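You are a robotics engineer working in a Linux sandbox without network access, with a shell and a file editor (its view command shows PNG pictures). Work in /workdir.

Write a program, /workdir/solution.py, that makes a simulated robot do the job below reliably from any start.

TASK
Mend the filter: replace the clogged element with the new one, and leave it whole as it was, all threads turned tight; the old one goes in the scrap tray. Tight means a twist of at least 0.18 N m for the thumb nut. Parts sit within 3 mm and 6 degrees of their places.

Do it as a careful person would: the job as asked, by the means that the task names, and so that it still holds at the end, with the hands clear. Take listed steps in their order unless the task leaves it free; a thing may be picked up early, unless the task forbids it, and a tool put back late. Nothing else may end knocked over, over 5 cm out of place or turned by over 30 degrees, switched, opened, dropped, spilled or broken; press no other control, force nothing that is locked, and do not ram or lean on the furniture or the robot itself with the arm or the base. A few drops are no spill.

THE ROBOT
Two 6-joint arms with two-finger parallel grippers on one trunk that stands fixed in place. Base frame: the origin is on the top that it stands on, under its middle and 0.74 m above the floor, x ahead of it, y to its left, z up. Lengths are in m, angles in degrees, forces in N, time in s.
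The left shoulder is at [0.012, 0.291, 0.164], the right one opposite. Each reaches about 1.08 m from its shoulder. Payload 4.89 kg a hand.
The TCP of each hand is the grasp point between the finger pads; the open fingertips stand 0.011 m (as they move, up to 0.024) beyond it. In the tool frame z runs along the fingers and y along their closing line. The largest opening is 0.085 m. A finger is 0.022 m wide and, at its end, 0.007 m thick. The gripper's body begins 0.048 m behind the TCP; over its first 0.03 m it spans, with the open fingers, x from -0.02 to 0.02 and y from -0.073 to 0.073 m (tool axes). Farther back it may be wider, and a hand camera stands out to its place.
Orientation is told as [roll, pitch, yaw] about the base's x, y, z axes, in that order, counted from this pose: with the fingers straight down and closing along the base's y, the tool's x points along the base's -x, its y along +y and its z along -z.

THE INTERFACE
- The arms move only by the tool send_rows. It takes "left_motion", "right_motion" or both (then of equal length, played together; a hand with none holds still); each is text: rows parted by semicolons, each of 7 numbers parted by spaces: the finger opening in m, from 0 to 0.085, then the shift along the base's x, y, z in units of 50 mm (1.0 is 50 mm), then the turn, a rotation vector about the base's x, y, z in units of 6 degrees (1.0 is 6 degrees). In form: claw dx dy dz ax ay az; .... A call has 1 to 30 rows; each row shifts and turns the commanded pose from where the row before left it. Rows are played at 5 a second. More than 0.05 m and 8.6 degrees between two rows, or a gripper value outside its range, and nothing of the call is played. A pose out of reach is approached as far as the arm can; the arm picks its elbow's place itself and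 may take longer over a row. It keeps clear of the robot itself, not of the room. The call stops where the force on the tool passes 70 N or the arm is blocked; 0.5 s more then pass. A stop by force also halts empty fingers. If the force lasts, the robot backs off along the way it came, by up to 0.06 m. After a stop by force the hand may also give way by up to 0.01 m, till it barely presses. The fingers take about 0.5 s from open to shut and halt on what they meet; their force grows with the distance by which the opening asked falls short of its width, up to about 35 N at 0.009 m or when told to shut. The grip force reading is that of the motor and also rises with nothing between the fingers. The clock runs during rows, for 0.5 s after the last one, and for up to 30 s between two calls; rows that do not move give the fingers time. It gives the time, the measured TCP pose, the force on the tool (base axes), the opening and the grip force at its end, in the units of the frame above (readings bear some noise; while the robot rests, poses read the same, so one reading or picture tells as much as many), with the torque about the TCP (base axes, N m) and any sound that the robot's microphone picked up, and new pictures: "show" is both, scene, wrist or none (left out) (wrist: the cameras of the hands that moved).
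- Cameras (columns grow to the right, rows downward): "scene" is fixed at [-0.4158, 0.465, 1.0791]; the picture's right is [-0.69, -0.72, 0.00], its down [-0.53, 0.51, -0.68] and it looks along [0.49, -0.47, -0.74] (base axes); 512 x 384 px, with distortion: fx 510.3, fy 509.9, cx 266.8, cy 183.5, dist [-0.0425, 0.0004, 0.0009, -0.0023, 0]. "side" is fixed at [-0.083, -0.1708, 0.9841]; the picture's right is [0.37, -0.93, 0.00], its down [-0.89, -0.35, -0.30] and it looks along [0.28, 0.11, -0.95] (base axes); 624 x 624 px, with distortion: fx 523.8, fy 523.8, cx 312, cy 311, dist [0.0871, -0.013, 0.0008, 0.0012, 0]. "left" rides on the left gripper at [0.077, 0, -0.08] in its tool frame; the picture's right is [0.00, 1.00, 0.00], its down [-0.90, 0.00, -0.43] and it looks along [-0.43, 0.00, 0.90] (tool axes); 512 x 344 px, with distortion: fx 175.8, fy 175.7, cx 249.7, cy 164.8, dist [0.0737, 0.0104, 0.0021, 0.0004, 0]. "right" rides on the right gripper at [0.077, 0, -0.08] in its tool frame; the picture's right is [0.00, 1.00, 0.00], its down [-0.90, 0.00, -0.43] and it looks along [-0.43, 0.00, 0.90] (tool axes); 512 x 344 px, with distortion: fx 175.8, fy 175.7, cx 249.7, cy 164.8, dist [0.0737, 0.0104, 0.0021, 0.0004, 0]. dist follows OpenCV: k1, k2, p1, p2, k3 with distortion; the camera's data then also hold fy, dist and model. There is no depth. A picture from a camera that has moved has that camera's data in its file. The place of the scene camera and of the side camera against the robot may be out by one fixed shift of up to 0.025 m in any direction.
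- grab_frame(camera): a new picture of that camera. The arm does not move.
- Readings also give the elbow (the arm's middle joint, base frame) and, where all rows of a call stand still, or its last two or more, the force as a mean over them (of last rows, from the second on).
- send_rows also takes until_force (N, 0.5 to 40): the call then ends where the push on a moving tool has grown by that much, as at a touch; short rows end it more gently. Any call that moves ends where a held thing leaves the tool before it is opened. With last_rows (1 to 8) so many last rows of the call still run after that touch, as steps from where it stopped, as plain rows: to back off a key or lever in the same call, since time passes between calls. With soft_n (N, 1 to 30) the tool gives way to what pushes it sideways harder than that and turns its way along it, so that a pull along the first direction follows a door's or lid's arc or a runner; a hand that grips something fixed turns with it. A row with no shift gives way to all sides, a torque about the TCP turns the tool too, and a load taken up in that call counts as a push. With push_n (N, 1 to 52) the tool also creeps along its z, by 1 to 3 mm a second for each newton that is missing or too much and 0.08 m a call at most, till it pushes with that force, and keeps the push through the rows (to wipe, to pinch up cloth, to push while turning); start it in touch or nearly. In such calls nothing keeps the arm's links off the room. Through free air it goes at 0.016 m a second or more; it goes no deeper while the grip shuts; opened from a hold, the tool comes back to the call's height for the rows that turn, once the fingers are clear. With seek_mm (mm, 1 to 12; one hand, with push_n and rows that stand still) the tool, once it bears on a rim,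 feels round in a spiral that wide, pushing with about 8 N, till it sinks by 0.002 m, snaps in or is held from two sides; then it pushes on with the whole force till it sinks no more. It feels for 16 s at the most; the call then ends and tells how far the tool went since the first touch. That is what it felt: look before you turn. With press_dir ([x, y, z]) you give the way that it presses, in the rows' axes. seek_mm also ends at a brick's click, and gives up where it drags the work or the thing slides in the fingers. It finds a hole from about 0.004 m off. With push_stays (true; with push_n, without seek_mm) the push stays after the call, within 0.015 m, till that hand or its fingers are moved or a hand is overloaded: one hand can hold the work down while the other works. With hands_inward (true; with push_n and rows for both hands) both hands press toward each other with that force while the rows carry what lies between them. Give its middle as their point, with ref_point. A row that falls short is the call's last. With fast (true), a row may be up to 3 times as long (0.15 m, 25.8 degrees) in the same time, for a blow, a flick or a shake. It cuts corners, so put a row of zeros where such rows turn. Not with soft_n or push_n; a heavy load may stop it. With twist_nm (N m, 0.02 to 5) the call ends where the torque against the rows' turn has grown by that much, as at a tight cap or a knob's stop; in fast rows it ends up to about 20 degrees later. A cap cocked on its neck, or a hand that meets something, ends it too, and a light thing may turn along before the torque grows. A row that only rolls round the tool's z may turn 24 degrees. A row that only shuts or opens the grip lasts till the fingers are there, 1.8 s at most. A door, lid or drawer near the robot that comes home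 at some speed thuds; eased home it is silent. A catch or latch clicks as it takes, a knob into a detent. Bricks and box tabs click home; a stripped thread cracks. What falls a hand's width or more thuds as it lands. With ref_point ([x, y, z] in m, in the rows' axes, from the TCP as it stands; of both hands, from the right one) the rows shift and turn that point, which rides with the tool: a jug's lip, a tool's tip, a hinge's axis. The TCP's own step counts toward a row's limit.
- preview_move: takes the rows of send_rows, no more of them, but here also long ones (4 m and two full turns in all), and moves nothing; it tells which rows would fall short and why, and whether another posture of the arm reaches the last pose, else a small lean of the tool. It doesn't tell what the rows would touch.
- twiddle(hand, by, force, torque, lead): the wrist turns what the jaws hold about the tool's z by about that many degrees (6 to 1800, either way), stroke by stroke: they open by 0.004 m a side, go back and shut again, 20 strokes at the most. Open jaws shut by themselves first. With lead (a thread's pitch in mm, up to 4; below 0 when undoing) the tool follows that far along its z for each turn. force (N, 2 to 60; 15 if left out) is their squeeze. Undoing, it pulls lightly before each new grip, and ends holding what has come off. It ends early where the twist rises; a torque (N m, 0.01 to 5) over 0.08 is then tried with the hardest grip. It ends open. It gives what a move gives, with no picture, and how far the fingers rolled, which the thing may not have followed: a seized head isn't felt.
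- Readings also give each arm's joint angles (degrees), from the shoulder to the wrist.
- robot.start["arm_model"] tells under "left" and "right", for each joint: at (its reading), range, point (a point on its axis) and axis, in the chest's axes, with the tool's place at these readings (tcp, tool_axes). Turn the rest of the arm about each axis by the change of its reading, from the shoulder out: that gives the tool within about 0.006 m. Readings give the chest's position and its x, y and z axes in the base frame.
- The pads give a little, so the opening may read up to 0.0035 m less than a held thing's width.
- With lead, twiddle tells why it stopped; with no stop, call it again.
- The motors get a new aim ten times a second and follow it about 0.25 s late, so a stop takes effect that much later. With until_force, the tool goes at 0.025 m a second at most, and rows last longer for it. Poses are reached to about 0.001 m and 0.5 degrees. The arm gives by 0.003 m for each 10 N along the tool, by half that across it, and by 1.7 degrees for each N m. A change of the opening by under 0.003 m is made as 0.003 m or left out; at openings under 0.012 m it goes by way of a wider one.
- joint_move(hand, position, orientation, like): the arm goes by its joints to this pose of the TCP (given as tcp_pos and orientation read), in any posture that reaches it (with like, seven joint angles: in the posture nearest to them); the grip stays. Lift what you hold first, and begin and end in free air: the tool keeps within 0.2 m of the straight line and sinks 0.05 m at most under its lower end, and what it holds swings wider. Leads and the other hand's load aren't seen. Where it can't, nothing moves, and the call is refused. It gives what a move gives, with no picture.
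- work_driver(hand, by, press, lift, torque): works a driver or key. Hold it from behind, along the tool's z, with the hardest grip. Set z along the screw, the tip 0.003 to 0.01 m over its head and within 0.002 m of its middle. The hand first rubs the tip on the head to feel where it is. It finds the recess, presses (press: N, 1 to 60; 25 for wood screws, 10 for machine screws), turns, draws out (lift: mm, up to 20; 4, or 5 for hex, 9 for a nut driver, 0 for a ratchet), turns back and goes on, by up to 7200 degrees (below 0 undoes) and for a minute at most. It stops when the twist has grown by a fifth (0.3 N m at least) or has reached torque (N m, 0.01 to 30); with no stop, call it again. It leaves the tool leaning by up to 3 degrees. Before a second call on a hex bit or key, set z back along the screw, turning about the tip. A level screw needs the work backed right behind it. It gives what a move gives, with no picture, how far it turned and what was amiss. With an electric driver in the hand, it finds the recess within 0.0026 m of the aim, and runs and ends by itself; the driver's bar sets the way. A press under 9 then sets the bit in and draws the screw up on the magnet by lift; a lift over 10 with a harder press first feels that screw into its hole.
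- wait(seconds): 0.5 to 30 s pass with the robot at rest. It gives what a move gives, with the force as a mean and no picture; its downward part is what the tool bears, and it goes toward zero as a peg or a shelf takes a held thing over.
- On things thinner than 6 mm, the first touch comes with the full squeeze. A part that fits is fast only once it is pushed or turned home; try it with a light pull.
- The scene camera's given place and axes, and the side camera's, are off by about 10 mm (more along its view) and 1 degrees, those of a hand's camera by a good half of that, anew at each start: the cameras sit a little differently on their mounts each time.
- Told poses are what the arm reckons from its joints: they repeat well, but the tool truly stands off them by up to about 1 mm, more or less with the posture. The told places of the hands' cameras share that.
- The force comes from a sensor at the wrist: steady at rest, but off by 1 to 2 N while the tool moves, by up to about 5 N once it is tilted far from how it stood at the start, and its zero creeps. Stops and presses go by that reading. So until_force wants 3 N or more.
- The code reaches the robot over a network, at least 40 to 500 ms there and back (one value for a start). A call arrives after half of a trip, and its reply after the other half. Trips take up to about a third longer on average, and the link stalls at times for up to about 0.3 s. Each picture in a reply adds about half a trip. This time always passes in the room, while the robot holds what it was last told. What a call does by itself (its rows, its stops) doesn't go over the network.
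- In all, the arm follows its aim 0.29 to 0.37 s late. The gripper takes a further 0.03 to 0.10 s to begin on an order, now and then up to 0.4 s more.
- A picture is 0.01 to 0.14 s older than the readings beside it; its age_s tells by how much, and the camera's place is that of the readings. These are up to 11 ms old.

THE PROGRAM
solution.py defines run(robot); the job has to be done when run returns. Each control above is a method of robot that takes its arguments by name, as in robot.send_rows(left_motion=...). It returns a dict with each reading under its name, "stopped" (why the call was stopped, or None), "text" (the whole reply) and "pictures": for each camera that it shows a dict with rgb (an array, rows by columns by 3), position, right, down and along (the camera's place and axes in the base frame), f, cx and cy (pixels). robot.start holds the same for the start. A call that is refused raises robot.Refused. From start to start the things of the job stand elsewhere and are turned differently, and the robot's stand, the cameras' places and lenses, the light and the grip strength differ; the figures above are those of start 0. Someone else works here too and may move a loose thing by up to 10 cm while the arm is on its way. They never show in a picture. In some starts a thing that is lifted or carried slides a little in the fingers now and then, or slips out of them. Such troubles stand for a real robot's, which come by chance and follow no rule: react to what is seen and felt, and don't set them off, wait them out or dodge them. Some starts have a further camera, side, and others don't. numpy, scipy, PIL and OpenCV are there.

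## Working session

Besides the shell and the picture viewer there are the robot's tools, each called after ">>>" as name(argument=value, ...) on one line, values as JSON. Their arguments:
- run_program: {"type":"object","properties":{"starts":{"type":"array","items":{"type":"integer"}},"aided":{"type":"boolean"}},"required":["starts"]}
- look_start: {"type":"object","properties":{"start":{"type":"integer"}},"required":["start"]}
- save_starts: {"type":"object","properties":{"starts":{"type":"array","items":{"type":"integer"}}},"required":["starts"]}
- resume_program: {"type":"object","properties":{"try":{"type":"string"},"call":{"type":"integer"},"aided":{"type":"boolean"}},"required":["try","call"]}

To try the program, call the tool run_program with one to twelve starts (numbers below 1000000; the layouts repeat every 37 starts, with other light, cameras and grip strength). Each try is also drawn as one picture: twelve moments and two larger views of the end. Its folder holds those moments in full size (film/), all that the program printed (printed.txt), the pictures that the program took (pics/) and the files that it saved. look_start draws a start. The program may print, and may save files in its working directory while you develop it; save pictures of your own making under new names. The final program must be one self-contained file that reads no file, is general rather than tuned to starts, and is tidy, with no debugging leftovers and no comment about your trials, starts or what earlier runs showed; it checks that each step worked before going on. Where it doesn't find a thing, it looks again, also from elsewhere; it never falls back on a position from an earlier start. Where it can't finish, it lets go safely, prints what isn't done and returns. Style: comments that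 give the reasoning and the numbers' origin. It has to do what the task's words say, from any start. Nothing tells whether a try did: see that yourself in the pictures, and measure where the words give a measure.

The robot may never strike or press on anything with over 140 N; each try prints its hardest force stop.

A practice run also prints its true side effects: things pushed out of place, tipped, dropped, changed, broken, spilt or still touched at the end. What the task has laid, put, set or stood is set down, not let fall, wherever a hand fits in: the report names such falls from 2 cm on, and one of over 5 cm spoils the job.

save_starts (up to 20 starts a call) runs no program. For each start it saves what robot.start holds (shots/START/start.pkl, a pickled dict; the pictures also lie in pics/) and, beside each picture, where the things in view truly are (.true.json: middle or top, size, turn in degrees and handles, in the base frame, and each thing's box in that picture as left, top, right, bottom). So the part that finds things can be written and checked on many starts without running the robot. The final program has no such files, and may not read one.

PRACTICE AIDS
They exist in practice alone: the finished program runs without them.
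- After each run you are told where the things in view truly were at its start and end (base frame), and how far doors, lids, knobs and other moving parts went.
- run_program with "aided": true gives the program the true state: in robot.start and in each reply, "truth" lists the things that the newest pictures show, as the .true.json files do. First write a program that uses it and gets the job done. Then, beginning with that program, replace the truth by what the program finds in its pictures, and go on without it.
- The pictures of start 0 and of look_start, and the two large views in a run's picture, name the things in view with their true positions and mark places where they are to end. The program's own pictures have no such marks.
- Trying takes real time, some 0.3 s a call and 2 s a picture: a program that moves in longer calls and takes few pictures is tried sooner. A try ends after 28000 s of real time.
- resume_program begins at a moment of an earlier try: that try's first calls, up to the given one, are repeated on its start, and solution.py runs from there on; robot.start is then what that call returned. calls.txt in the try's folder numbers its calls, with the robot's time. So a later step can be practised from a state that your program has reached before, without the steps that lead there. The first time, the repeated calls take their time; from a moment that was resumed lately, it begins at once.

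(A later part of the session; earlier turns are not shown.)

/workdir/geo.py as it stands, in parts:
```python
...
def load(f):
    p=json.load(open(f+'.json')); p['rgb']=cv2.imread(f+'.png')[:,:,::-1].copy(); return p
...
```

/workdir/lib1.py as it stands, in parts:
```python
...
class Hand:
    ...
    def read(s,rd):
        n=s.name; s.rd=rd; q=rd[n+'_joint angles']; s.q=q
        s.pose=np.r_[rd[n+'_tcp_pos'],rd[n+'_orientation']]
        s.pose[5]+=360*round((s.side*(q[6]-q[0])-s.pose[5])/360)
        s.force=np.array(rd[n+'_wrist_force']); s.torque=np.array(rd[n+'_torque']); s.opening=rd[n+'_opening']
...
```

```bash
cd /workdir; ls -la; cat lib1.py; cat geo.py; cat mont.py; cat solution.py; ls runs
```

```text
total 56
drwxr-xr-x  8 agent agent 4096 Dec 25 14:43 .
drwxr-xr-x 22 root  root  4096 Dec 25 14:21 ..
drwxr-xr-x  2 agent agent 4096 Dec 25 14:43 __pycache__
-rw-r--r--  1 agent agent 1439 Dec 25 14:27 geo.py
-rw-r--r--  1 agent agent 2088 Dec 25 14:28 lib0.py
-rw-r--r--  1 agent agent 2369 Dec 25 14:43 lib1.py
-rw-r--r--  1 agent agent  769 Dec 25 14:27 mont.py
drwxr-xr-x  2 agent agent 4096 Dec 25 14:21 pics
drwxr-xr-x 16 agent agent 4096 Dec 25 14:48 runs
drwxr-xr-x 39 agent agent 4096 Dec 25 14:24 shots
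-rw-r--r--  1 agent agent 2085 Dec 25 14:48 solution.py
drwxr-xr-x  3 agent agent 4096 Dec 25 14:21 start0
-rw-r--r--  1 agent agent  699 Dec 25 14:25 tab.py
drwxr-xr-x  2 agent agent 4096 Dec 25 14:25 v
import numpy as np
from scipy.spatial.transform import Rotation as Rot
DOWN=np.diag([-1.,1,-1])
def axes(pose): return Rot.from_euler('xyz',pose[3:],degrees=True).as_matrix()@DOWN
class Hand:
    def __init__(s,robot,name,grip=0.085):
        s.robot,s.name=robot,name; s.side=1 if name=='left' else -1
        s.read(robot.start); s.aim=s.pose.copy(); s.aim[3:5]=0; s.grip=grip; s.v=True
    def read(s,rd):
        n=s.name; s.rd=rd; q=rd[n+'_joint angles']; s.q=q
        s.pose=np.r_[rd[n+'_tcp_pos'],rd[n+'_orientation']]
        s.pose[5]+=360*round((s.side*(q[6]-q[0])-s.pose[5])/360)
        s.force=np.array(rd[n+'_wrist_force']); s.torque=np.array(rd[n+'_torque']); s.opening=rd[n+'_opening']
    def rows(s,a,b,g,step,turn):
        roll=np.allclose(a[3:5],b[3:5]) and np.linalg.norm(a[:3]-b[:3])<0.001
        n=int(max(1,np.ceil(np.linalg.norm(b[:3]-a[:3])/step-1e-6),np.ceil(np.abs(b[3:]-a[3:]).max()/(turn or 8)-1e-6)))
        P=np.linspace(a,b,n+1)
        return [' '.join('%.5f'%v for v in [g,*(q[:3]-p[:3])/0.05,*Rot.from_matrix(axes(q)@axes(p).T).as_rotvec(degrees=True)/6]) for p,q in zip(P,P[1:])]
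    def go(s,xy=None,z=None,yaw=None,g=None,step=0.03,turn=None,hold=0,free=True,tag='',**kw):
        b=s.aim.copy()
        if xy is not None: b[:2]=xy
        if z is not None: b[2]=z
        if yaw is not None: b[5]=yaw
        b[3:5]=0
        if g is not None: s.grip=g
        rows=s.rows(s.aim,b,s.grip,step,turn)+['%.5f 0 0 0 0 0 0'%s.grip]*hold
        for i in range(0,len(rows),30):
            rd=s.robot.send_rows(**{s.name+'_motion':';'.join(rows[i:i+30])},**kw)
            if rd['stopped']: break
        s.read(rd); s.aim=b
        if rd['stopped']: s.aim=s.pose.copy(); s.aim[3:5]=0
        elif free: s.aim[:3]+=(s.pose-b)[:3]*(1 if np.abs(s.pose-b)[:3].max()>0.002 else 0.4)
        if s.v: s.say(tag)
        return rd
    def say(s,tag=''):
        rd=s.rd
        ex=[l[:110] for l in rd['text'].split('\n') if not l.startswith(('t:','left_','right_','chest','head pan','left joints','right joints'))]
        print(tag,rd['t'],np.round(s.pose[:3]*1000,1).tolist(),s.pose[3:].round(1).tolist(),'F',s.force.tolist(),'Tz',s.torque[2],'op',s.opening,*ex)
def tr(rd,*names):
    for t in rd.get('truth',[]):
        if t['name'] in names: print('      ',t['name'],t.get('centre'),t.get('yaw'),t.get('tilt'),t.get('foot_top_z'))
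import numpy as np, cv2, json
def K(p): return np.array([[p['f'],0,p['cx']],[0,p['fy'],p['cy']],[0,0,1.]])
def Rc(p): return np.array([p['right'],p['down'],p['along']],float)
def proj(p,X):
    X=np.asarray(X,float).reshape(-1,3)
    c=(X-np.array(p['position']))@Rc(p).T
    return cv2.projectPoints(c,np.zeros(3),np.zeros(3),K(p),np.array(p['dist'],float))[0].reshape(-1,2)
def ray(p,uv):
    n=cv2.undistortPointsIter(np.asarray(uv,float).reshape(-1,1,2),K(p),np.array(p['dist'],float),None,None,(3,50,1e-9)).reshape(-1,2)
    d=np.c_[n,np.ones(len(n))]@Rc(p); return d/np.linalg.norm(d,axis=1)[:,None]
def onz(p,uv,z):
    d=ray(p,uv); o=np.array(p['position']); return o+d*((z-o[2])/d[:,2])[:,None]
def tri(obs):
    A=np.zeros((3,3));b=np.zeros(3)
    for p,uv in obs:
        d=ray(p,uv)[0]; M=np.eye(3)-np.outer(d,d); A+=M; b+=M@np.array(p['position'])
    X=np.linalg.solve(A,b); return X,[np.round(proj(p,X)[0]-uv,1).tolist() for p,uv in obs]
def load(f):
    p=json.load(open(f+'.json')); p['rgb']=cv2.imread(f+'.png')[:,:,::-1].copy(); return p
def ortho(p,x0,x1,y0,y1,z,res):
    xs=np.arange(x1,x0,-res); ys=np.arange(y1,y0,-res)
    X,Y=np.meshgrid(xs,ys,indexing='ij')
    P=np.stack([X,Y,X*0+z],-1).reshape(-1,3)
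    uv=proj(p,P).astype(np.float32); dep=(P-np.array(p['position']))@np.array(p['along'])
    uv[dep<0.01]=-100
    uv=uv.reshape(*X.shape,2)
    return cv2.remap(p['rgb'],uv[...,0],uv[...,1],cv2.INTER_CUBIC)
import sys,cv2,numpy as np,os
# usage: mont.py out cols scale [crop x0,y0,x1,y1|-] files...
out,cols,sc,crop=sys.argv[1],int(sys.argv[2]),float(sys.argv[3]),sys.argv[4]
ims=[]
for f in sys.argv[5:]:
    im=cv2.imread(f)
    if crop!='-':
        x0,y0,x1,y1=map(int,crop.split(',')); im=im[y0:y1,x0:x1]
    im=cv2.resize(im,None,fx=sc,fy=sc,interpolation=cv2.INTER_CUBIC if sc>1 else cv2.INTER_AREA)
    cv2.putText(im,os.path.basename(f)[:-4],(3,14),0,0.5,(0,255,0),1); ims.append(im)
h=max(i.shape[0] for i in ims); w=max(i.shape[1] for i in ims)
ims=[cv2.copyMakeBorder(i,0,h-i.shape[0],0,w-i.shape[1],cv2.BORDER_CONSTANT) for i in ims]
while len(ims)%cols: ims.append(ims[0]*0)
cv2.imwrite(out,np.vstack([np.hstack(ims[i:i+cols]) for i in range(0,len(ims),cols)]))
import os,sys,pickle,re
sys.path.insert(0,'/workdir')
from lib1 import *
F=np.array([0.1450,-0.0103])
def test(A,name,top,home,offs,seek=True):
    robot=A.robot
    for off in offs:
        A.go(F,top+0.012); p=F+np.array(off)/1000
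        A.go(p,top+0.012); A.go(p,top,hold=1); p0=A.pose[:2]-F
        rd=A.go(p,home-0.003,step=0.0015,until_force=4)
        print(name,off,'was',(p0*1000).round(1),'-> dz',round((A.pose[2]-home)*1000,1),((A.pose[:2]-F)*1000).round(1),A.force,bool(rd['stopped']),A.opening)
        if seek and A.pose[2]>home+0.003 and off==offs[-1]:
            rd=robot.send_rows(left_motion=';'.join(['%.4f 0 0 0 0 0 0'%A.grip]*5),push_n=6,seek_mm=4); A.read(rd); A.say('seek'); A.aim=A.pose.copy(); print(rd['text'][-250:])
        A.go(z=top,step=0.005)
    rd=A.go(F,top+0.012,show='wrist'); tr(rd,name)
def put(A,P,z):
    A.go(z=0.2); A.go(P); A.go(z=z+0.01); A.go(z=z-0.005,step=0.002,until_force=4); A.go(g=A.opening+0.016); A.go(z=0.2)
def run(robot):
    A=Hand(robot,'left'); A.v=False
    A.go([0.25,0.1],0.33,-195); A.go(F,0.2,g=0.04); A.go(F,0.122,hold=2)
    for k in range(30):
        z=0.122+k*0.000333
        A.go(g=0,free=False); A.go(z=z+0.00033,yaw=-75,turn=24,free=False)
        if k>15:
            A.go(z=z+0.0025,hold=2,free=False); print(k,A.pose[2],A.force)
            if A.force[2]>-1.5: break
        A.go(g=0.04,free=False); A.go(F,z+0.00033,yaw=-195,turn=24)
    A.go(z=0.15,step=0.004); A.go(F,yaw=-135)
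    offs=[(0,0),(0.7,0),(0,-1.2),(-1.8,0),(0,2.5)]
    test(A,'thumb nut',0.138,0.1285,offs)
    put(A,[0.2,0.17],0.026)
    A.go(F,g=0.07); A.go(F,0.104); A.go(g=0.046,hold=1,free=False); A.go(z=0.125,step=0.004)
    test(A,'filter bowl',0.122,0.104,offs)
    put(A,[0.22,0.09],0.072)
    A.go(F,g=0.04); A.go(F,0.108); A.go(g=0.01,hold=1,free=False); A.go(z=0.15,step=0.004)
    test(A,'spring seat',0.141,0.108,offs)
    put(A,[0.22,-0.1],0.028)
    A.go(F,g=0.06); A.go(F,0.085); A.go(g=0.033,hold=1,free=False); A.go(z=0.11,step=0.004)
    test(A,'clogged element',0.102,0.085,[(0,0),(0,-1.2),(-1.8,0),(0,2.5),(3.5,0)])
003_start1
004_start0
005_start0
006_start0
007_start0
008_start0
009_start0
010_start0
011_start3
011_start6
012_start0
013_start0
014_start0
015_start0
```

```bash
cd /workdir; cat tab.py; python3 tab.py | head -80
```

```text
import pickle, json, glob, numpy as np
for s in range(37):
    d=pickle.load(open(f'shots/{s}/start.pkl','rb'))
    th={}
    for f in glob.glob(f'shots/{s}/pics/*.true.json'):
        for t in json.load(open(f))['things']: th.setdefault(t['name'],{}).update(t)
    print(s, len(d['pictures']), 'L',d['left_tcp_pos'],'R',d['right_tcp_pos'], d['left_orientation'] if any(d['left_orientation']) else '', 'sc',d['pictures']['scene']['position'],'si',d['pictures']['side']['position'] if 'side' in d['pictures'] else None)
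    print('    ', ' | '.join(f"{n[:9]} {t.get('centre',t.get('top'))} {t.get('yaw','')}" for n,t in sorted(th.items()) if n not in('spring seat','clogged element','filter bowl')))
0 4 L [0.457, 0.1284, 0.321] R [0.4899, -0.2735, 0.3249]  sc [-0.4158  0.465   1.0791] si [-0.083  -0.1708  0.9841]
     filter le [0.389, -0.018, 0.133] -84.0 | new eleme [0.076, 0.121, 0.024] -176.0 | scrap tra [0.07, -0.176, 0.004] -112.0 | thumb nut [0.145, -0.01, 0.104] -90.0
1 4 L [0.386, 0.2764, 0.3664] R [0.3834, -0.2822, 0.3667]  sc [-0.0892  0.0135  0.8018] si [ 0.0277 -0.0999  1.0408]
     filter le [0.228, 0.126, 0.136] -83.0 | light swi [0.484, 0.25, 0.453]  | new eleme [0.055, 0.171, 0.024] -44.0 | scrap tra [0.195, -0.222, 0.013] -92.0 | thumb nut [0.095, 0.04, 0.104] -88.0
2 4 L [0.4627, 0.1056, 0.382] R [0.4817, -0.2874, 0.3735]  sc [0.3111 0.624  0.6112] si [-0.1561 -0.1533  0.9891]
     filter le [0.353, -0.075, 0.133] -89.0 | light swi [0.534, 0.2, 0.453]  | new eleme [0.046, 0.08, 0.024] -176.0 | scrap tra [0.074, -0.191, 0.004] -117.0 | thumb nut [0.145, -0.01, 0.104] -90.0
3 4 L [0.4321, 0.3582, 0.2958] R [0.3837, -0.282, 0.2953]  sc [-0.0975 -0.0225  0.7984] si [0.072  0.1628 1.0797]
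     filter le [0.338, 0.096, 0.133] -96.0 | light swi [0.484, 0.25, 0.453]  | new eleme [0.063, 0.189, 0.024] 6.0 | scrap tra [0.024, -0.23, 0.004] -52.0 | thumb nut [0.095, 0.04, 0.104] -90.0
4 4 L [0.4529, 0.1429, 0.3034] R [0.462, -0.318, 0.3019] [0.0, 0.0, 0.1] sc [-0.0956 -0.0176  0.7985] si [0.1423 0.0599 1.0111]
     filter le [0.398, -0.123, 0.133] -96.0 | new eleme [0.139, 0.092, 0.024] 84.0 | scrap tra [0.063, -0.189, 0.004] -105.0 | thumb nut [0.145, -0.01, 0.104] -90.0
5 4 L [0.4665, 0.0882, 0.308] R [0.4049, -0.2479, 0.3977]  sc [-0.6376  1.042   0.948 ] si [ 0.2131 -0.2549  0.9644]
     filter le [0.355, -0.014, 0.133] -92.0 | light swi [0.533, 0.2, 0.453]  | new eleme [0.066, 0.075, 0.024] 98.0 | scrap tra [0.141, -0.16, 0.004] -74.0 | thumb nut [0.145, -0.01, 0.104] -90.0
6 4 L [0.5472, 0.1254, 0.328] R [0.6182, -0.4581, 0.3062] [0.0, 0.0, 0.1] sc [1.1664 0.9571 1.0849] si [ 0.5357 -0.1236  1.0702]
     new eleme [0.188, -0.173, 0.024] -34.0 | scrap tra [0.09, 0.153, 0.004] 97.0 | thumb nut [0.105, -0.04, 0.104] 90.0
7 4 L [0.4476, 0.1579, 0.3831] R [0.3839, -0.2818, 0.2723] [0.2, -0.1, 0.3] sc [-0.0909  0.0026  0.8   ] si [-0.0543 -0.0735  0.9855]
     filter le [0.352, 0.087, 0.133] -91.0 | new eleme [0.107, 0.21, 0.024] -171.0 | scrap tra [0.27, -0.24, 0.013] -51.0 | thumb nut [0.145, -0.01, 0.104] -90.0
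8 4 L [0.4323, 0.4821, 0.289] R [0.3838, -0.2821, 0.289]  sc [-0.0166 -0.5195  0.8257] si [ 0.2208 -0.0367  1.0847]
     bolt cart [0.17, -0.53, 0.012] -95.0 | filter le [0.389, 0.098, 0.133] -79.0 | grease ti [0.255, -0.535, 0.012] -90.0 | light swi [0.534, 0.3, 0.453]  | new eleme [0.122, 0.229, 0.024] 145.0 | scrap tra [0.113, -0.188, 0.013] -121.0 | thumb nut [0.145, 0.09, 0.104] -90.0
9 4 L [0.4364, 0.1864, 0.3164] R [0.4314, -0.198, 0.3459]  sc [-0.0866 -0.0103  0.8032] si [-0.0743  0.0357  0.9865]
     filter le [0.359, -0.04, 0.133] -86.0 | new eleme [0.161, 0.22, 0.024] -84.0 | scrap tra [0.049, -0.218, 0.004] -76.0 | thumb nut [0.145, -0.01, 0.104] -90.0
10 4 L [0.4218, 0.3686, 0.3291] R [0.3876, -0.0276, 0.3758] [-0.2, -0.2, 0.1] sc [-0.0936 -0.0096  0.7987] si [ 0.2214 -0.1953  1.0297]
     filter le [0.354, -0.017, 0.133] -96.0 | light swi [0.484, 0.25, 0.453]  | new eleme [0.078, 0.233, 0.024] -10.0 | scrap tra [0.08, -0.211, 0.004] -95.0 | thumb nut [0.095, 0.04, 0.104] -90.0
11 4 L [0.4614, 0.1139, 0.3096] R [0.432, -0.1963, 0.3021] [0.0, -0.1, 0.0] sc [0.0919 0.6127 0.6123] si [-0.1439 -0.0939  0.9193]
     filter le [0.416, -0.027, 0.133] -91.0 | new eleme [0.101, 0.146, 0.024] 67.0 | scrap tra [0.137, -0.191, 0.013] -112.0 | thumb nut [0.145, -0.01, 0.104] -90.0
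12 4 L [0.4615, 0.1125, 0.3596] R [0.4301, -0.3591, 0.3491] [-0.1, 0.0, 0.1] sc [0.2839 0.395  0.8667] si [-0.2653  0.1566  1.2956]
     filter le [0.364, 0.015, 0.133] -97.0 | new eleme [0.047, 0.102, 0.024] 69.0 | scrap tra [0.11, -0.242, 0.004] -92.0 | thumb nut [0.145, -0.01, 0.104] -90.0
13 4 L [0.4793, 0.462, 0.2981] R [0.3878, 0.0257, 0.322] [-0.1, 0.1, 0.0] sc [-0.3505 -0.3296  0.8105] si [0.1825 0.3128 1.0827]
     filter le [0.381, 0.165, 0.133] -94.0 | light swi [0.534, 0.3, 0.453]  | new eleme [0.229, 0.16, 0.024] -106.0 | scrap tra [0.067, -0.165, 0.004] -62.0 | thumb nut [0.145, 0.09, 0.104] -90.0
14 4 L [0.4448, 0.1668, 0.3968] R [0.4564, -0.3272, 0.396]  sc [-0.3418  0.4472  0.7201] si [-0.0602 -0.0826  1.0561]
     filter le [0.376, -0.119, 0.133] -91.0 | new eleme [0.032, 0.117, 0.024] 164.0 | scrap tra [0.144, -0.174, 0.004] -122.0 | thumb nut [0.145, -0.01, 0.104] -90.0
15 4 L [0.4483, 0.1562, 0.3832] R [0.4623, -0.3181, 0.372]  sc [-0.0798  0.0065  0.8078] si [ 0.173  -0.1214  1.0787]
     filter le [0.403, -0.061, 0.133] -89.0 | light swi [0.534, 0.2, 0.453]  | new eleme [0.025, 0.221, 0.024] -121.0 | scrap tra [0.223, -0.28, 0.013] -84.0 | thumb nut [0.145, -0.01, 0.104] -90.0
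16 4 L [0.4556, 0.1335, 0.3621] R [0.4772, -0.2954, 0.2932]  sc [-0.0954  0.0029  0.7974] si [0.0616 0.081  1.0059]
     filter le [0.406, -0.06, 0.133] -94.0 | new eleme [0.168, 0.171, 0.024] 159.0 | scrap tra [0.101, -0.18, 0.004] -129.0 | thumb nut [0.145, -0.01, 0.104] -90.0
17 4 L [0.4633, 0.1039, 0.3719] R [0.5403, -0.3079, 0.3812]  sc [0.5108 0.5498 0.7385] si [ 0.5187 -0.0112  1.0025]
     new eleme [0.249, -0.045, 0.024] 118.0 | scrap tra [0.147, 0.138, 0.004] 56.0 | thumb nut [0.105, -0.04, 0.104] 90.0
18 4 L [0.3859, 0.5408, 0.324] R [0.388, 0.0027, 0.3797] [0.2, -0.1, 0.0] sc [ 0.2523 -0.6389  0.63  ] si [-1.5917  2.2689  0.6703]
     filter le [0.4, 0.126, 0.133] -90.0 | light swi [0.534, 0.3, 0.453]  | new eleme [0.073, 0.199, 0.024] -78.0 | scrap tra [0.091, -0.171, 0.004] -119.0 | thumb nut [0.145, 0.09, 0.104] -90.0
19 4 L [0.448, 0.1568, 0.3171] R [0.4805, -0.2895, 0.2938]  sc [-0.0957 -0.0033  0.7972] si [ 0.1218 -0.0762  1.0483]
     filter le [0.395, 0.101, 0.133] -90.0 | new eleme [0.101, 0.13, 0.024] -116.0 | scrap tra [0.069, -0.176, 0.004] -79.0 | thumb nut [0.145, -0.01, 0.104] -90.0
20 4 L [0.4715, 0.5533, 0.3511] R [0.4741, 0.0183, 0.3296]  sc [-0.4164 -0.4329  0.6594] si [-0.1543  0.0734  1.09  ]
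     filter le [0.389, 0.011, 0.133] -91.0 | light swi [0.534, 0.3, 0.453]  | new eleme [0.083, 0.171, 0.024] -130.0 | scrap tra [0.057, -0.142, 0.004] -119.0 | thumb nut [0.145, 0.09, 0.104] -90.0
21 4 L [0.4627, 0.1058, 0.3077] R [0.4591, -0.3208, 0.3091]  sc [ 0.3631 -0.5261  0.8437] si [-0.9866 -0.9768  0.7027]
     filter le [0.364, 0.104, 0.133] -98.0 | new eleme [0.136, 0.083, 0.024] -120.0 | scrap tra [0.142, -0.196, 0.004] -74.0 | thumb nut [0.145, -0.01, 0.104] -90.0
22 4 L [0.3824, 0.4815, 0.394] R [0.3879, 0.0257, 0.3247] [-0.1, 0.0, 0.0] sc [-0.0848 -0.002   0.8039] si [ 0.0286 -0.0534  1.078 ]
     filter le [0.356, -0.037, 0.133] -91.0 | light swi [0.534, 0.3, 0.453]  | new eleme [0.021, 0.175, 0.024] -7.0 | scrap tra [0.138, -0.097, 0.013] -83.0 | thumb nut [0.145, 0.09, 0.104] -90.0
23 4 L [0.462, 0.11, 0.3522] R [0.4366, -0.352, 0.3412] [0.0, -0.1, 0.0] sc [-0.3852  0.5306  1.1135] si [-0.1768 -0.2142  0.9978]
     filter le [0.353, 0.033, 0.133] -93.0 | light swi [0.534, 0.2, 0.453]  | new eleme [0.011, 0.118, 0.024] 178.0 | thumb nut [0.145, -0.01, 0.104] -90.0
24 4 L [0.4393, 0.1795, 0.3595] R [0.4818, -0.2881, 0.3549]  sc [-0.5525  0.6443  1.3914] si [-0.0794 -0.1337  0.9692]
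     filter le [0.393, 0.031, 0.133] -84.0 | new eleme [0.161, 0.147, 0.024] -160.0 | scrap tra [0.184, -0.178, 0.004] -103.0 | thumb nut [0.145, -0.01, 0.104] -90.0
25 4 L [0.4617, 0.4546, 0.3187] R [0.3835, -0.2823, 0.3176] [0.0, -0.1, 0.0] sc [-0.8506  0.9911  1.1918] si [-0.1606  0.1044  1.0688]
     bolt cart [0.17, -0.53, 0.012] -95.0 | filter le [0.386, 0.027, 0.133] -79.0 | grease ti [0.255, -0.535, 0.012] -90.0 | new eleme [0.058, 0.081, 0.024] 175.0 | scrap tra [0.078, -0.165, 0.004] -89.0 | thumb nut [0.145, 0.09, 0.104] -90.0
26 4 L [0.4375, 0.1836, 0.3683] R [0.3643, -0.1346, 0.3761]  sc [-0.2855  0.4948  0.7274] si [-0.1527 -0.2335  1.002 ]
     filter le [0.32, -0.014, 0.133] -81.0 | new eleme [0.016, 0.118, 0.024] -178.0 | scrap tra [0.102, -0.23, 0.004] -65.0 | thumb nut [0.095, 0.04, 0.104] -90.0
27 4 L [0.3939, 0.4005, 0.3418] R [0.4746, -0.0001, 0.3309]  sc [-0.0909 -0.0082  0.8003] si [0.1299 0.104  1.016 ]
     filter le [0.377, -0.003, 0.133] -85.0 | light swi [0.534, 0.3, 0.453]  | new eleme [0.15, 0.191, 0.024] -137.0 | scrap tra [0.149, -0.169, 0.004] -98.0 | thumb nut [0.145, 0.09, 0.104] -90.0
28 4 L [0.4637, 0.1006, 0.298] R [0.4782, -0.3525, 0.3351]  sc [0.3165 0.5302 0.6476] si [-0.0899 -0.1226  0.9572]
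     filter le [0.409, -0.075, 0.133] -93.0 | new eleme [0.249, 0.073, 0.024] 7.0 | scrap tra [0.185, -0.207, 0.004] -80.0 | thumb nut [0.145, -0.01, 0.104] -90.0
29 4 L [0.4514, 0.1457, 0.3107] R [0.4633, -0.3175, 0.3464]  sc [0.2658 1.205  1.1124] si [-0.1611 -0.1085  0.9707]
     filter le [0.35, -0.026, 0.133] -86.0 | light swi [0.534, 0.2, 0.453]  | new eleme [0.152, 0.138, 0.024] 90.0 | scrap tra [0.088, -0.214, 0.004] -111.0 | thumb nut [0.145, -0.01, 0.104] -90.0
30 4 L [0.4544, 0.1397, 0.3291] R [0.423, -0.2153, 0.397]  sc [-0.285   0.3691  0.7132] si [ 0.0878 -0.0469  0.9889]
     filter le [0.356, -0.098, 0.133] -89.0 | new eleme [0.133, 0.141, 0.024] 177.0 | scrap tra [0.097, -0.179, 0.004] -114.0 | thumb nut [0.145, -0.01, 0.104] -90.0
31 4 L [0.4361, 0.1876, 0.3452] R [0.439, -0.1804, 0.3084]  sc [0.264  0.6923 0.6081] si [-0.1245 -0.1109  0.9981]
     filter le [0.363, -0.097, 0.133] -84.0 | new eleme [0.199, 0.259, 0.024] 66.0 | scrap tra [0.046, -0.265, 0.004] -77.0 | thumb nut [0.145, -0.01, 0.104] -90.0
32 4 L [0.3874, 0.5186, 0.3612] R [0.4744, -0.0139, 0.3545] [0.0, 0.0, 0.1] sc [-0.0919 -0.0043  0.7995] si [ 0.0523 -0.0721  1.0627]
     filter le [0.37, -0.006, 0.133] -89.0 | light swi [0.534, 0.3, 0.453]  | new eleme [0.035, 0.186, 0.024] -79.0 | scrap tra [0.148, -0.163, 0.004] -93.0 | thumb nut [0.145, 0.09, 0.104] -90.0
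33 4 L [0.4454, 0.1627, 0.3098] R [0.4858, -0.281, 0.3907] [0.0, -0.1, 0.0] sc [-0.3545  0.5841  0.6189] si [-0.0941  0.2351  1.0199]
     filter le [0.403, 0.052, 0.133] -92.0 | light swi [0.534, 0.2, 0.453]  | new eleme [0.004, 0.131, 0.024] 88.0 | scrap tra [0.204, -0.176, 0.004] -94.0 | thumb nut [0.145, -0.01, 0.104] -90.0
34 4 L [0.3719, 0.1119, 0.3872] R [0.3838, -0.2822, 0.2718]  sc [-0.0922  0.0048  0.7993] si [-0.0683 -0.1722  0.9796]
     filter le [0.353, 0.085, 0.133] -93.0 | light swi [0.534, 0.2, 0.453]  | new eleme [0.053, 0.087, 0.024] 14.0 | scrap tra [0.063, -0.157, 0.013] -73.0 | thumb nut [0.145, -0.01, 0.104] -90.0
35 4 L [0.4589, 0.1238, 0.3067] R [0.4837, -0.2845, 0.2884]  sc [-0.0957  0.0054  0.7973] si [-0.0635  0.0184  0.9936]
     filter le [0.392, 0.061, 0.133] -86.0 | new eleme [0.17, 0.144, 0.024] -133.0 | scrap tra [0.088, -0.19, 0.004] -95.0 | thumb nut [0.145, -0.01, 0.104] -90.0
36 4 L [0.4412, 0.6193, 0.3403] R [0.4745, -0.0015, 0.298]  sc [-0.4062 -0.3348  0.7934] si [0.2648 0.0069 1.1284]
     filter le [0.397, 0.148, 0.133] -97.0 | new eleme [0.015, 0.112, 0.024] 41.0 | scrap tra [0.058, -0.149, 0.004] -104.0 | thumb nut [0.145, 0.09, 0.104] -90.0
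```

```bash
cd /workdir; ls runs/004_start0/pics runs/011_start3/pics runs/011_start6/pics runs/008_start0/pics runs/009_start0/pics | tr '\n' ' '; python3 - <<'E'
import pickle,json
d=pickle.load(open('shots/0/start.pkl','rb'))
print(d.keys())
print(json.dumps(d['arm_model'])[:3000])
print(open('shots/0/pics/000_scene.true.json').read()[:3000])
E
ls shots/0/pics
```

```text
runs/004_start0/pics: 000_left.json 000_left.png 000_right.json 000_right.png 000_scene.json 000_scene.png 000_side.json 000_side.png 006_left.json 006_left.png 008_left.json 008_left.png 009_left.json 009_left.png 010_left.json 010_left.png 012_left.json 012_left.png 013_left.json 013_left.png 014_left.json 014_left.png  runs/008_start0/pics: 064_left.json 064_left.png 065_left.json 065_left.png 068_left.json 068_left.png 070_left.json 070_left.png 072_left.json 072_left.png 075_left.json 075_left.png 077_left.json 077_left.png 079_left.json 079_left.png 080_left.json 080_left.png 085_left.json 085_left.png 086_left.json 086_left.png 088_left.json 088_left.png 089_left.json 089_left.png 090_left.json 090_left.png 091_left.json 091_left.png  runs/009_start0/pics: 093_left.json 093_left.png 096_left.json 096_left.png 097_left.json 097_left.png 102_left.json 102_left.png 103_left.json 103_left.png 105_left.json 105_left.png 108_left.json 108_left.png 109_left.json 109_left.png 117_left.json 117_left.png 118_left.json 118_left.png 120_left.json 120_left.png 122_left.json 122_left.png 123_left.json 123_left.png  runs/011_start3/pics: 000_left.json 000_left.png 000_right.json 000_right.png 000_scene.json 000_scene.png 000_side.json 000_side.png 001_left.json 001_left.png 002_left.json 002_left.png 004_left.json 004_left.png 005_left.json 005_left.png 099_right.json 099_right.png 101_right.json 101_right.png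  runs/011_start6/pics: 000_left.json 000_left.png 000_right.json 000_right.png 000_scene.json 000_scene.png 000_side.json 000_side.png 001_left.json 001_left.png 002_left.json 002_left.png 004_left.json 004_left.png 005_left.json 005_left.png 098_right.json 098_right.png 100_right.json 100_right.png dict_keys(['stopped', 'text', 't', 'left_tcp_pos', 'left_orientation', 'left_wrist_force', 'left_torque', 'left_opening', 'left_gripper_force', 'left_joint angles', 'left_elbow', 'right_tcp_pos', 'right_orientation', 'right_wrist_force', 'right_torque', 'right_opening', 'right_gripper_force', 'right_joint angles', 'right_elbow', 'chest position', 'chest axes', 'pictures', 'arm_model'])
{"left": {"at": [20.55, -2.3, 0.0, 96.07, 93.74, 90.04, 20.53], "range": [[-170.0, 170.0], [-95.0, 112.0], [0.0, 0.0], [2.0, 164.0], [-66.0, 273.0], [-170.0, 170.0], [-175.0, 175.0]], "point": [[0.06, 0.42, 0.0], [0.0116, 0.2908, 0.0], [0.0116, 0.2908, 0.0], [0.0415, 0.4194, 0.4247], [0.4078, 0.2822, 0.399], [0.3632, 0.1632, 0.399], [0.4569, 0.1282, 0.2989]], "axis": [[0.0, 0.0, -1.0], [0.351, 0.9364, 0.0], [0.0, 0.0, 0.0], [0.351, 0.9364, 0.0], [-0.351, -0.9364, 0.0], [0.9364, -0.351, -0.0004], [0.0001, -0.0007, 1.0]], "slides": [false, false, false, false, false, false, false], "tcp": [0.4568, 0.1283, 0.1569], "tool_axes": [[-1.0, 0.0004, 0.0001], [0.0004, 1.0, 0.0007], [-0.0001, 0.0007, -1.0]]}, "right": {"at": [1.66, -7.78, 0.0, 100.47, 92.67, 90.0, 1.66], "range": [[-170.0, 170.0], [-95.0, 112.0], [0.0, 0.0], [2.0, 164.0], [-66.0, 273.0], [-170.0, 170.0], [-175.0, 175.0]], "point": [[0.06, -0.42, 0.0], [0.056, -0.2821, 0.0], [0.056, -0.2821, 0.0], [0.0023, -0.4147, 0.4211], [0.3937, -0.4033, 0.4028], [0.39, -0.2764, 0.4028], [0.4899, -0.2735, 0.3027]], "axis": [[0.0, 0.0, 1.0], [-0.0289,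 0.9996, 0.0], [0.0, 0.0, 0.0], [-0.0289, 0.9996, 0.0], [0.0289, -0.9996, 0.0], [-0.9996, -0.0289, 0.0003], [-0.0003, -0.0001, -1.0]], "slides": [false, false, false, false, false, false, false], "tcp": [0.4899, -0.2735, 0.1607], "tool_axes": [[-1.0, 0.0001, 0.0003], [0.0001, 1.0, -0.0001], [-0.0003, -0.0001, -1.0]]}}
{"time_s": 0.0, "things": [{"name": "new element", "centre": [0.076, 0.121, 0.024], "size": [0.04, 0.04, 0.048], "yaw": -176.0, "tilt": 0, "foot_top_z": [0.0, 0.048], "box": [220, 292, 238, 318]}, {"name": "spring seat", "centre": [0.145, -0.01, 0.086], "size": [0.03, 0.03, 0.012], "yaw": -90.0, "tilt": 0, "foot_top_z": [0.08, 0.092], "box": [244, 238, 257, 246]}, {"name": "filter bowl", "centre": [0.145, -0.01, 0.064], "size": [0.053, 0.053, 0.064], "yaw": -90.0, "tilt": 0, "foot_top_z": [0.032, 0.097], "box": [239, 232, 262, 262]}, {"name": "thumb nut", "centre": [0.145, -0.01, 0.104], "size": [0.03, 0.03, 0.015], "yaw": -90.0, "tilt": 0, "foot_top_z": [0.096, 0.111], "box": [244, 229, 257, 241]}, {"name": "clogged element", "centre": [0.145, -0.01, 0.056], "size": [0.04, 0.04, 0.048], "yaw": -90.0, "tilt": 0, "foot_top_z": [0.032, 0.08], "box": [243, 238, 259, 259]}, {"name": "scrap tray", "top": [0.07, -0.176, 0.004], "size": [0.118, 0.088], "yaw": -112.0}, {"name": "filter leaflet", "centre": [0.389, -0.018, 0.133], "size": [0.42, 0.193, 0.265], "yaw": -84.0, "tilt": 0, "foot_top_z": [0.0, 0.265], "box": [97, 83, 271, 248]}]}
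000_left.json
000_left.png
000_left.true.json
000_right.json
000_right.png
000_right.true.json
000_scene.json
000_scene.png
000_scene.true.json
000_side.json
000_side.png
000_side.true.json
```

View /workdir/start0/pics/000_scene.png

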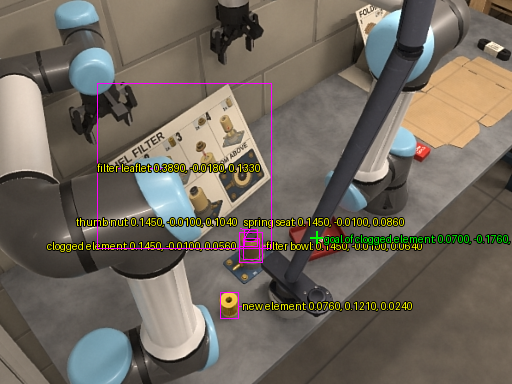

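```bash
cd /workdir; python3 mont.py v/a.png 3 1 - runs/011_start3/pics/00[1245]_left.png runs/011_start3/pics/*[91]_right.png runs/011_start6/pics/00[1245]_left.png runs/011_start6/pics/098_right.png runs/011_start6/pics/100_right.png;  python3 mont.py v/b.png 3 1 - runs/004_start0/pics/0[01][0-9]_left.png; for f in runs/011_start3/pics/00[1245]_left.json runs/004_start0/pics/0[01][0-9]_left.json; do python3 -c "
import json,sys
p=json.load(open('$f')); print('$f',p['position'],p['along'],p['f'],p['cx'],p['cy'],p['dist'])"; done
```

```text
runs/011_start3/pics/001_left.json [0.2498, 0.2271, 0.4393] [-0.0018, -0.4289, -0.9033] 175.8 249.7 164.8 [0.0737, 0.0104, 0.0021, 0.0004, 0]
runs/011_start3/pics/002_left.json [0.1684, 0.0944, 0.3295] [-0.3002, -0.3012, -0.9051] 175.8 249.7 164.8 [0.0737, 0.0104, 0.0021, 0.0004, 0]
runs/011_start3/pics/004_left.json [0.1143, 0.1169, 0.2496] [0.0013, -0.4301, -0.9027] 175.8 249.7 164.8 [0.0737, 0.0104, 0.0021, 0.0004, 0]
runs/011_start3/pics/005_left.json [0.1188, 0.065, 0.2692] [-0.3031, -0.3054, -0.9027] 175.8 249.7 164.8 [0.0737, 0.0104, 0.0021, 0.0004, 0]
runs/004_start0/pics/000_left.json [0.3793, 0.1282, 0.4008] [0.4303, 0.0008, -0.9028] 175.8 249.7 164.8 [0.0737, 0.0104, 0.0021, 0.0004, 0]
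runs/004_start0/pics/006_left.json [0.1443, 0.0668, 0.3804] [0.002, -0.4302, -0.9027] 175.8 249.7 164.8 [0.0737, 0.0104, 0.0021, 0.0004, 0]
runs/004_start0/pics/008_left.json [0.1444, 0.067, 0.2799] [0.0017, -0.4304, -0.9027] 175.8 249.7 164.8 [0.0737, 0.0104, 0.0021, 0.0004, 0]
runs/004_start0/pics/009_left.json [0.1445, 0.0663, 0.2202] [0.0014, -0.4307, -0.9025] 175.8 249.7 164.8 [0.0737, 0.0104, 0.0021, 0.0004, 0]
runs/004_start0/pics/010_left.json [0.1994, 0.0437, 0.2199] [-0.3062, -0.3045, -0.902] 175.8 249.7 164.8 [0.0737, 0.0104, 0.0021, 0.0004, 0]
runs/004_start0/pics/012_left.json [0.2219, -0.011, 0.2207] [-0.4324, 0.0019, -0.9016] 175.8 249.7 164.8 [0.0737, 0.0104, 0.0021, 0.0004, 0]
runs/004_start0/pics/013_left.json [0.2218, -0.0105, 0.2803] [-0.4324, 0.0008, -0.9017] 175.8 249.7 164.8 [0.0737, 0.0104, 0.0021, 0.0004, 0]
runs/004_start0/pics/014_left.json [0.199, -0.0655, 0.28] [-0.3051, 0.3083, -0.901] 175.8 249.7 164.8 [0.0737, 0.0104, 0.0021, 0.0004, 0]
```

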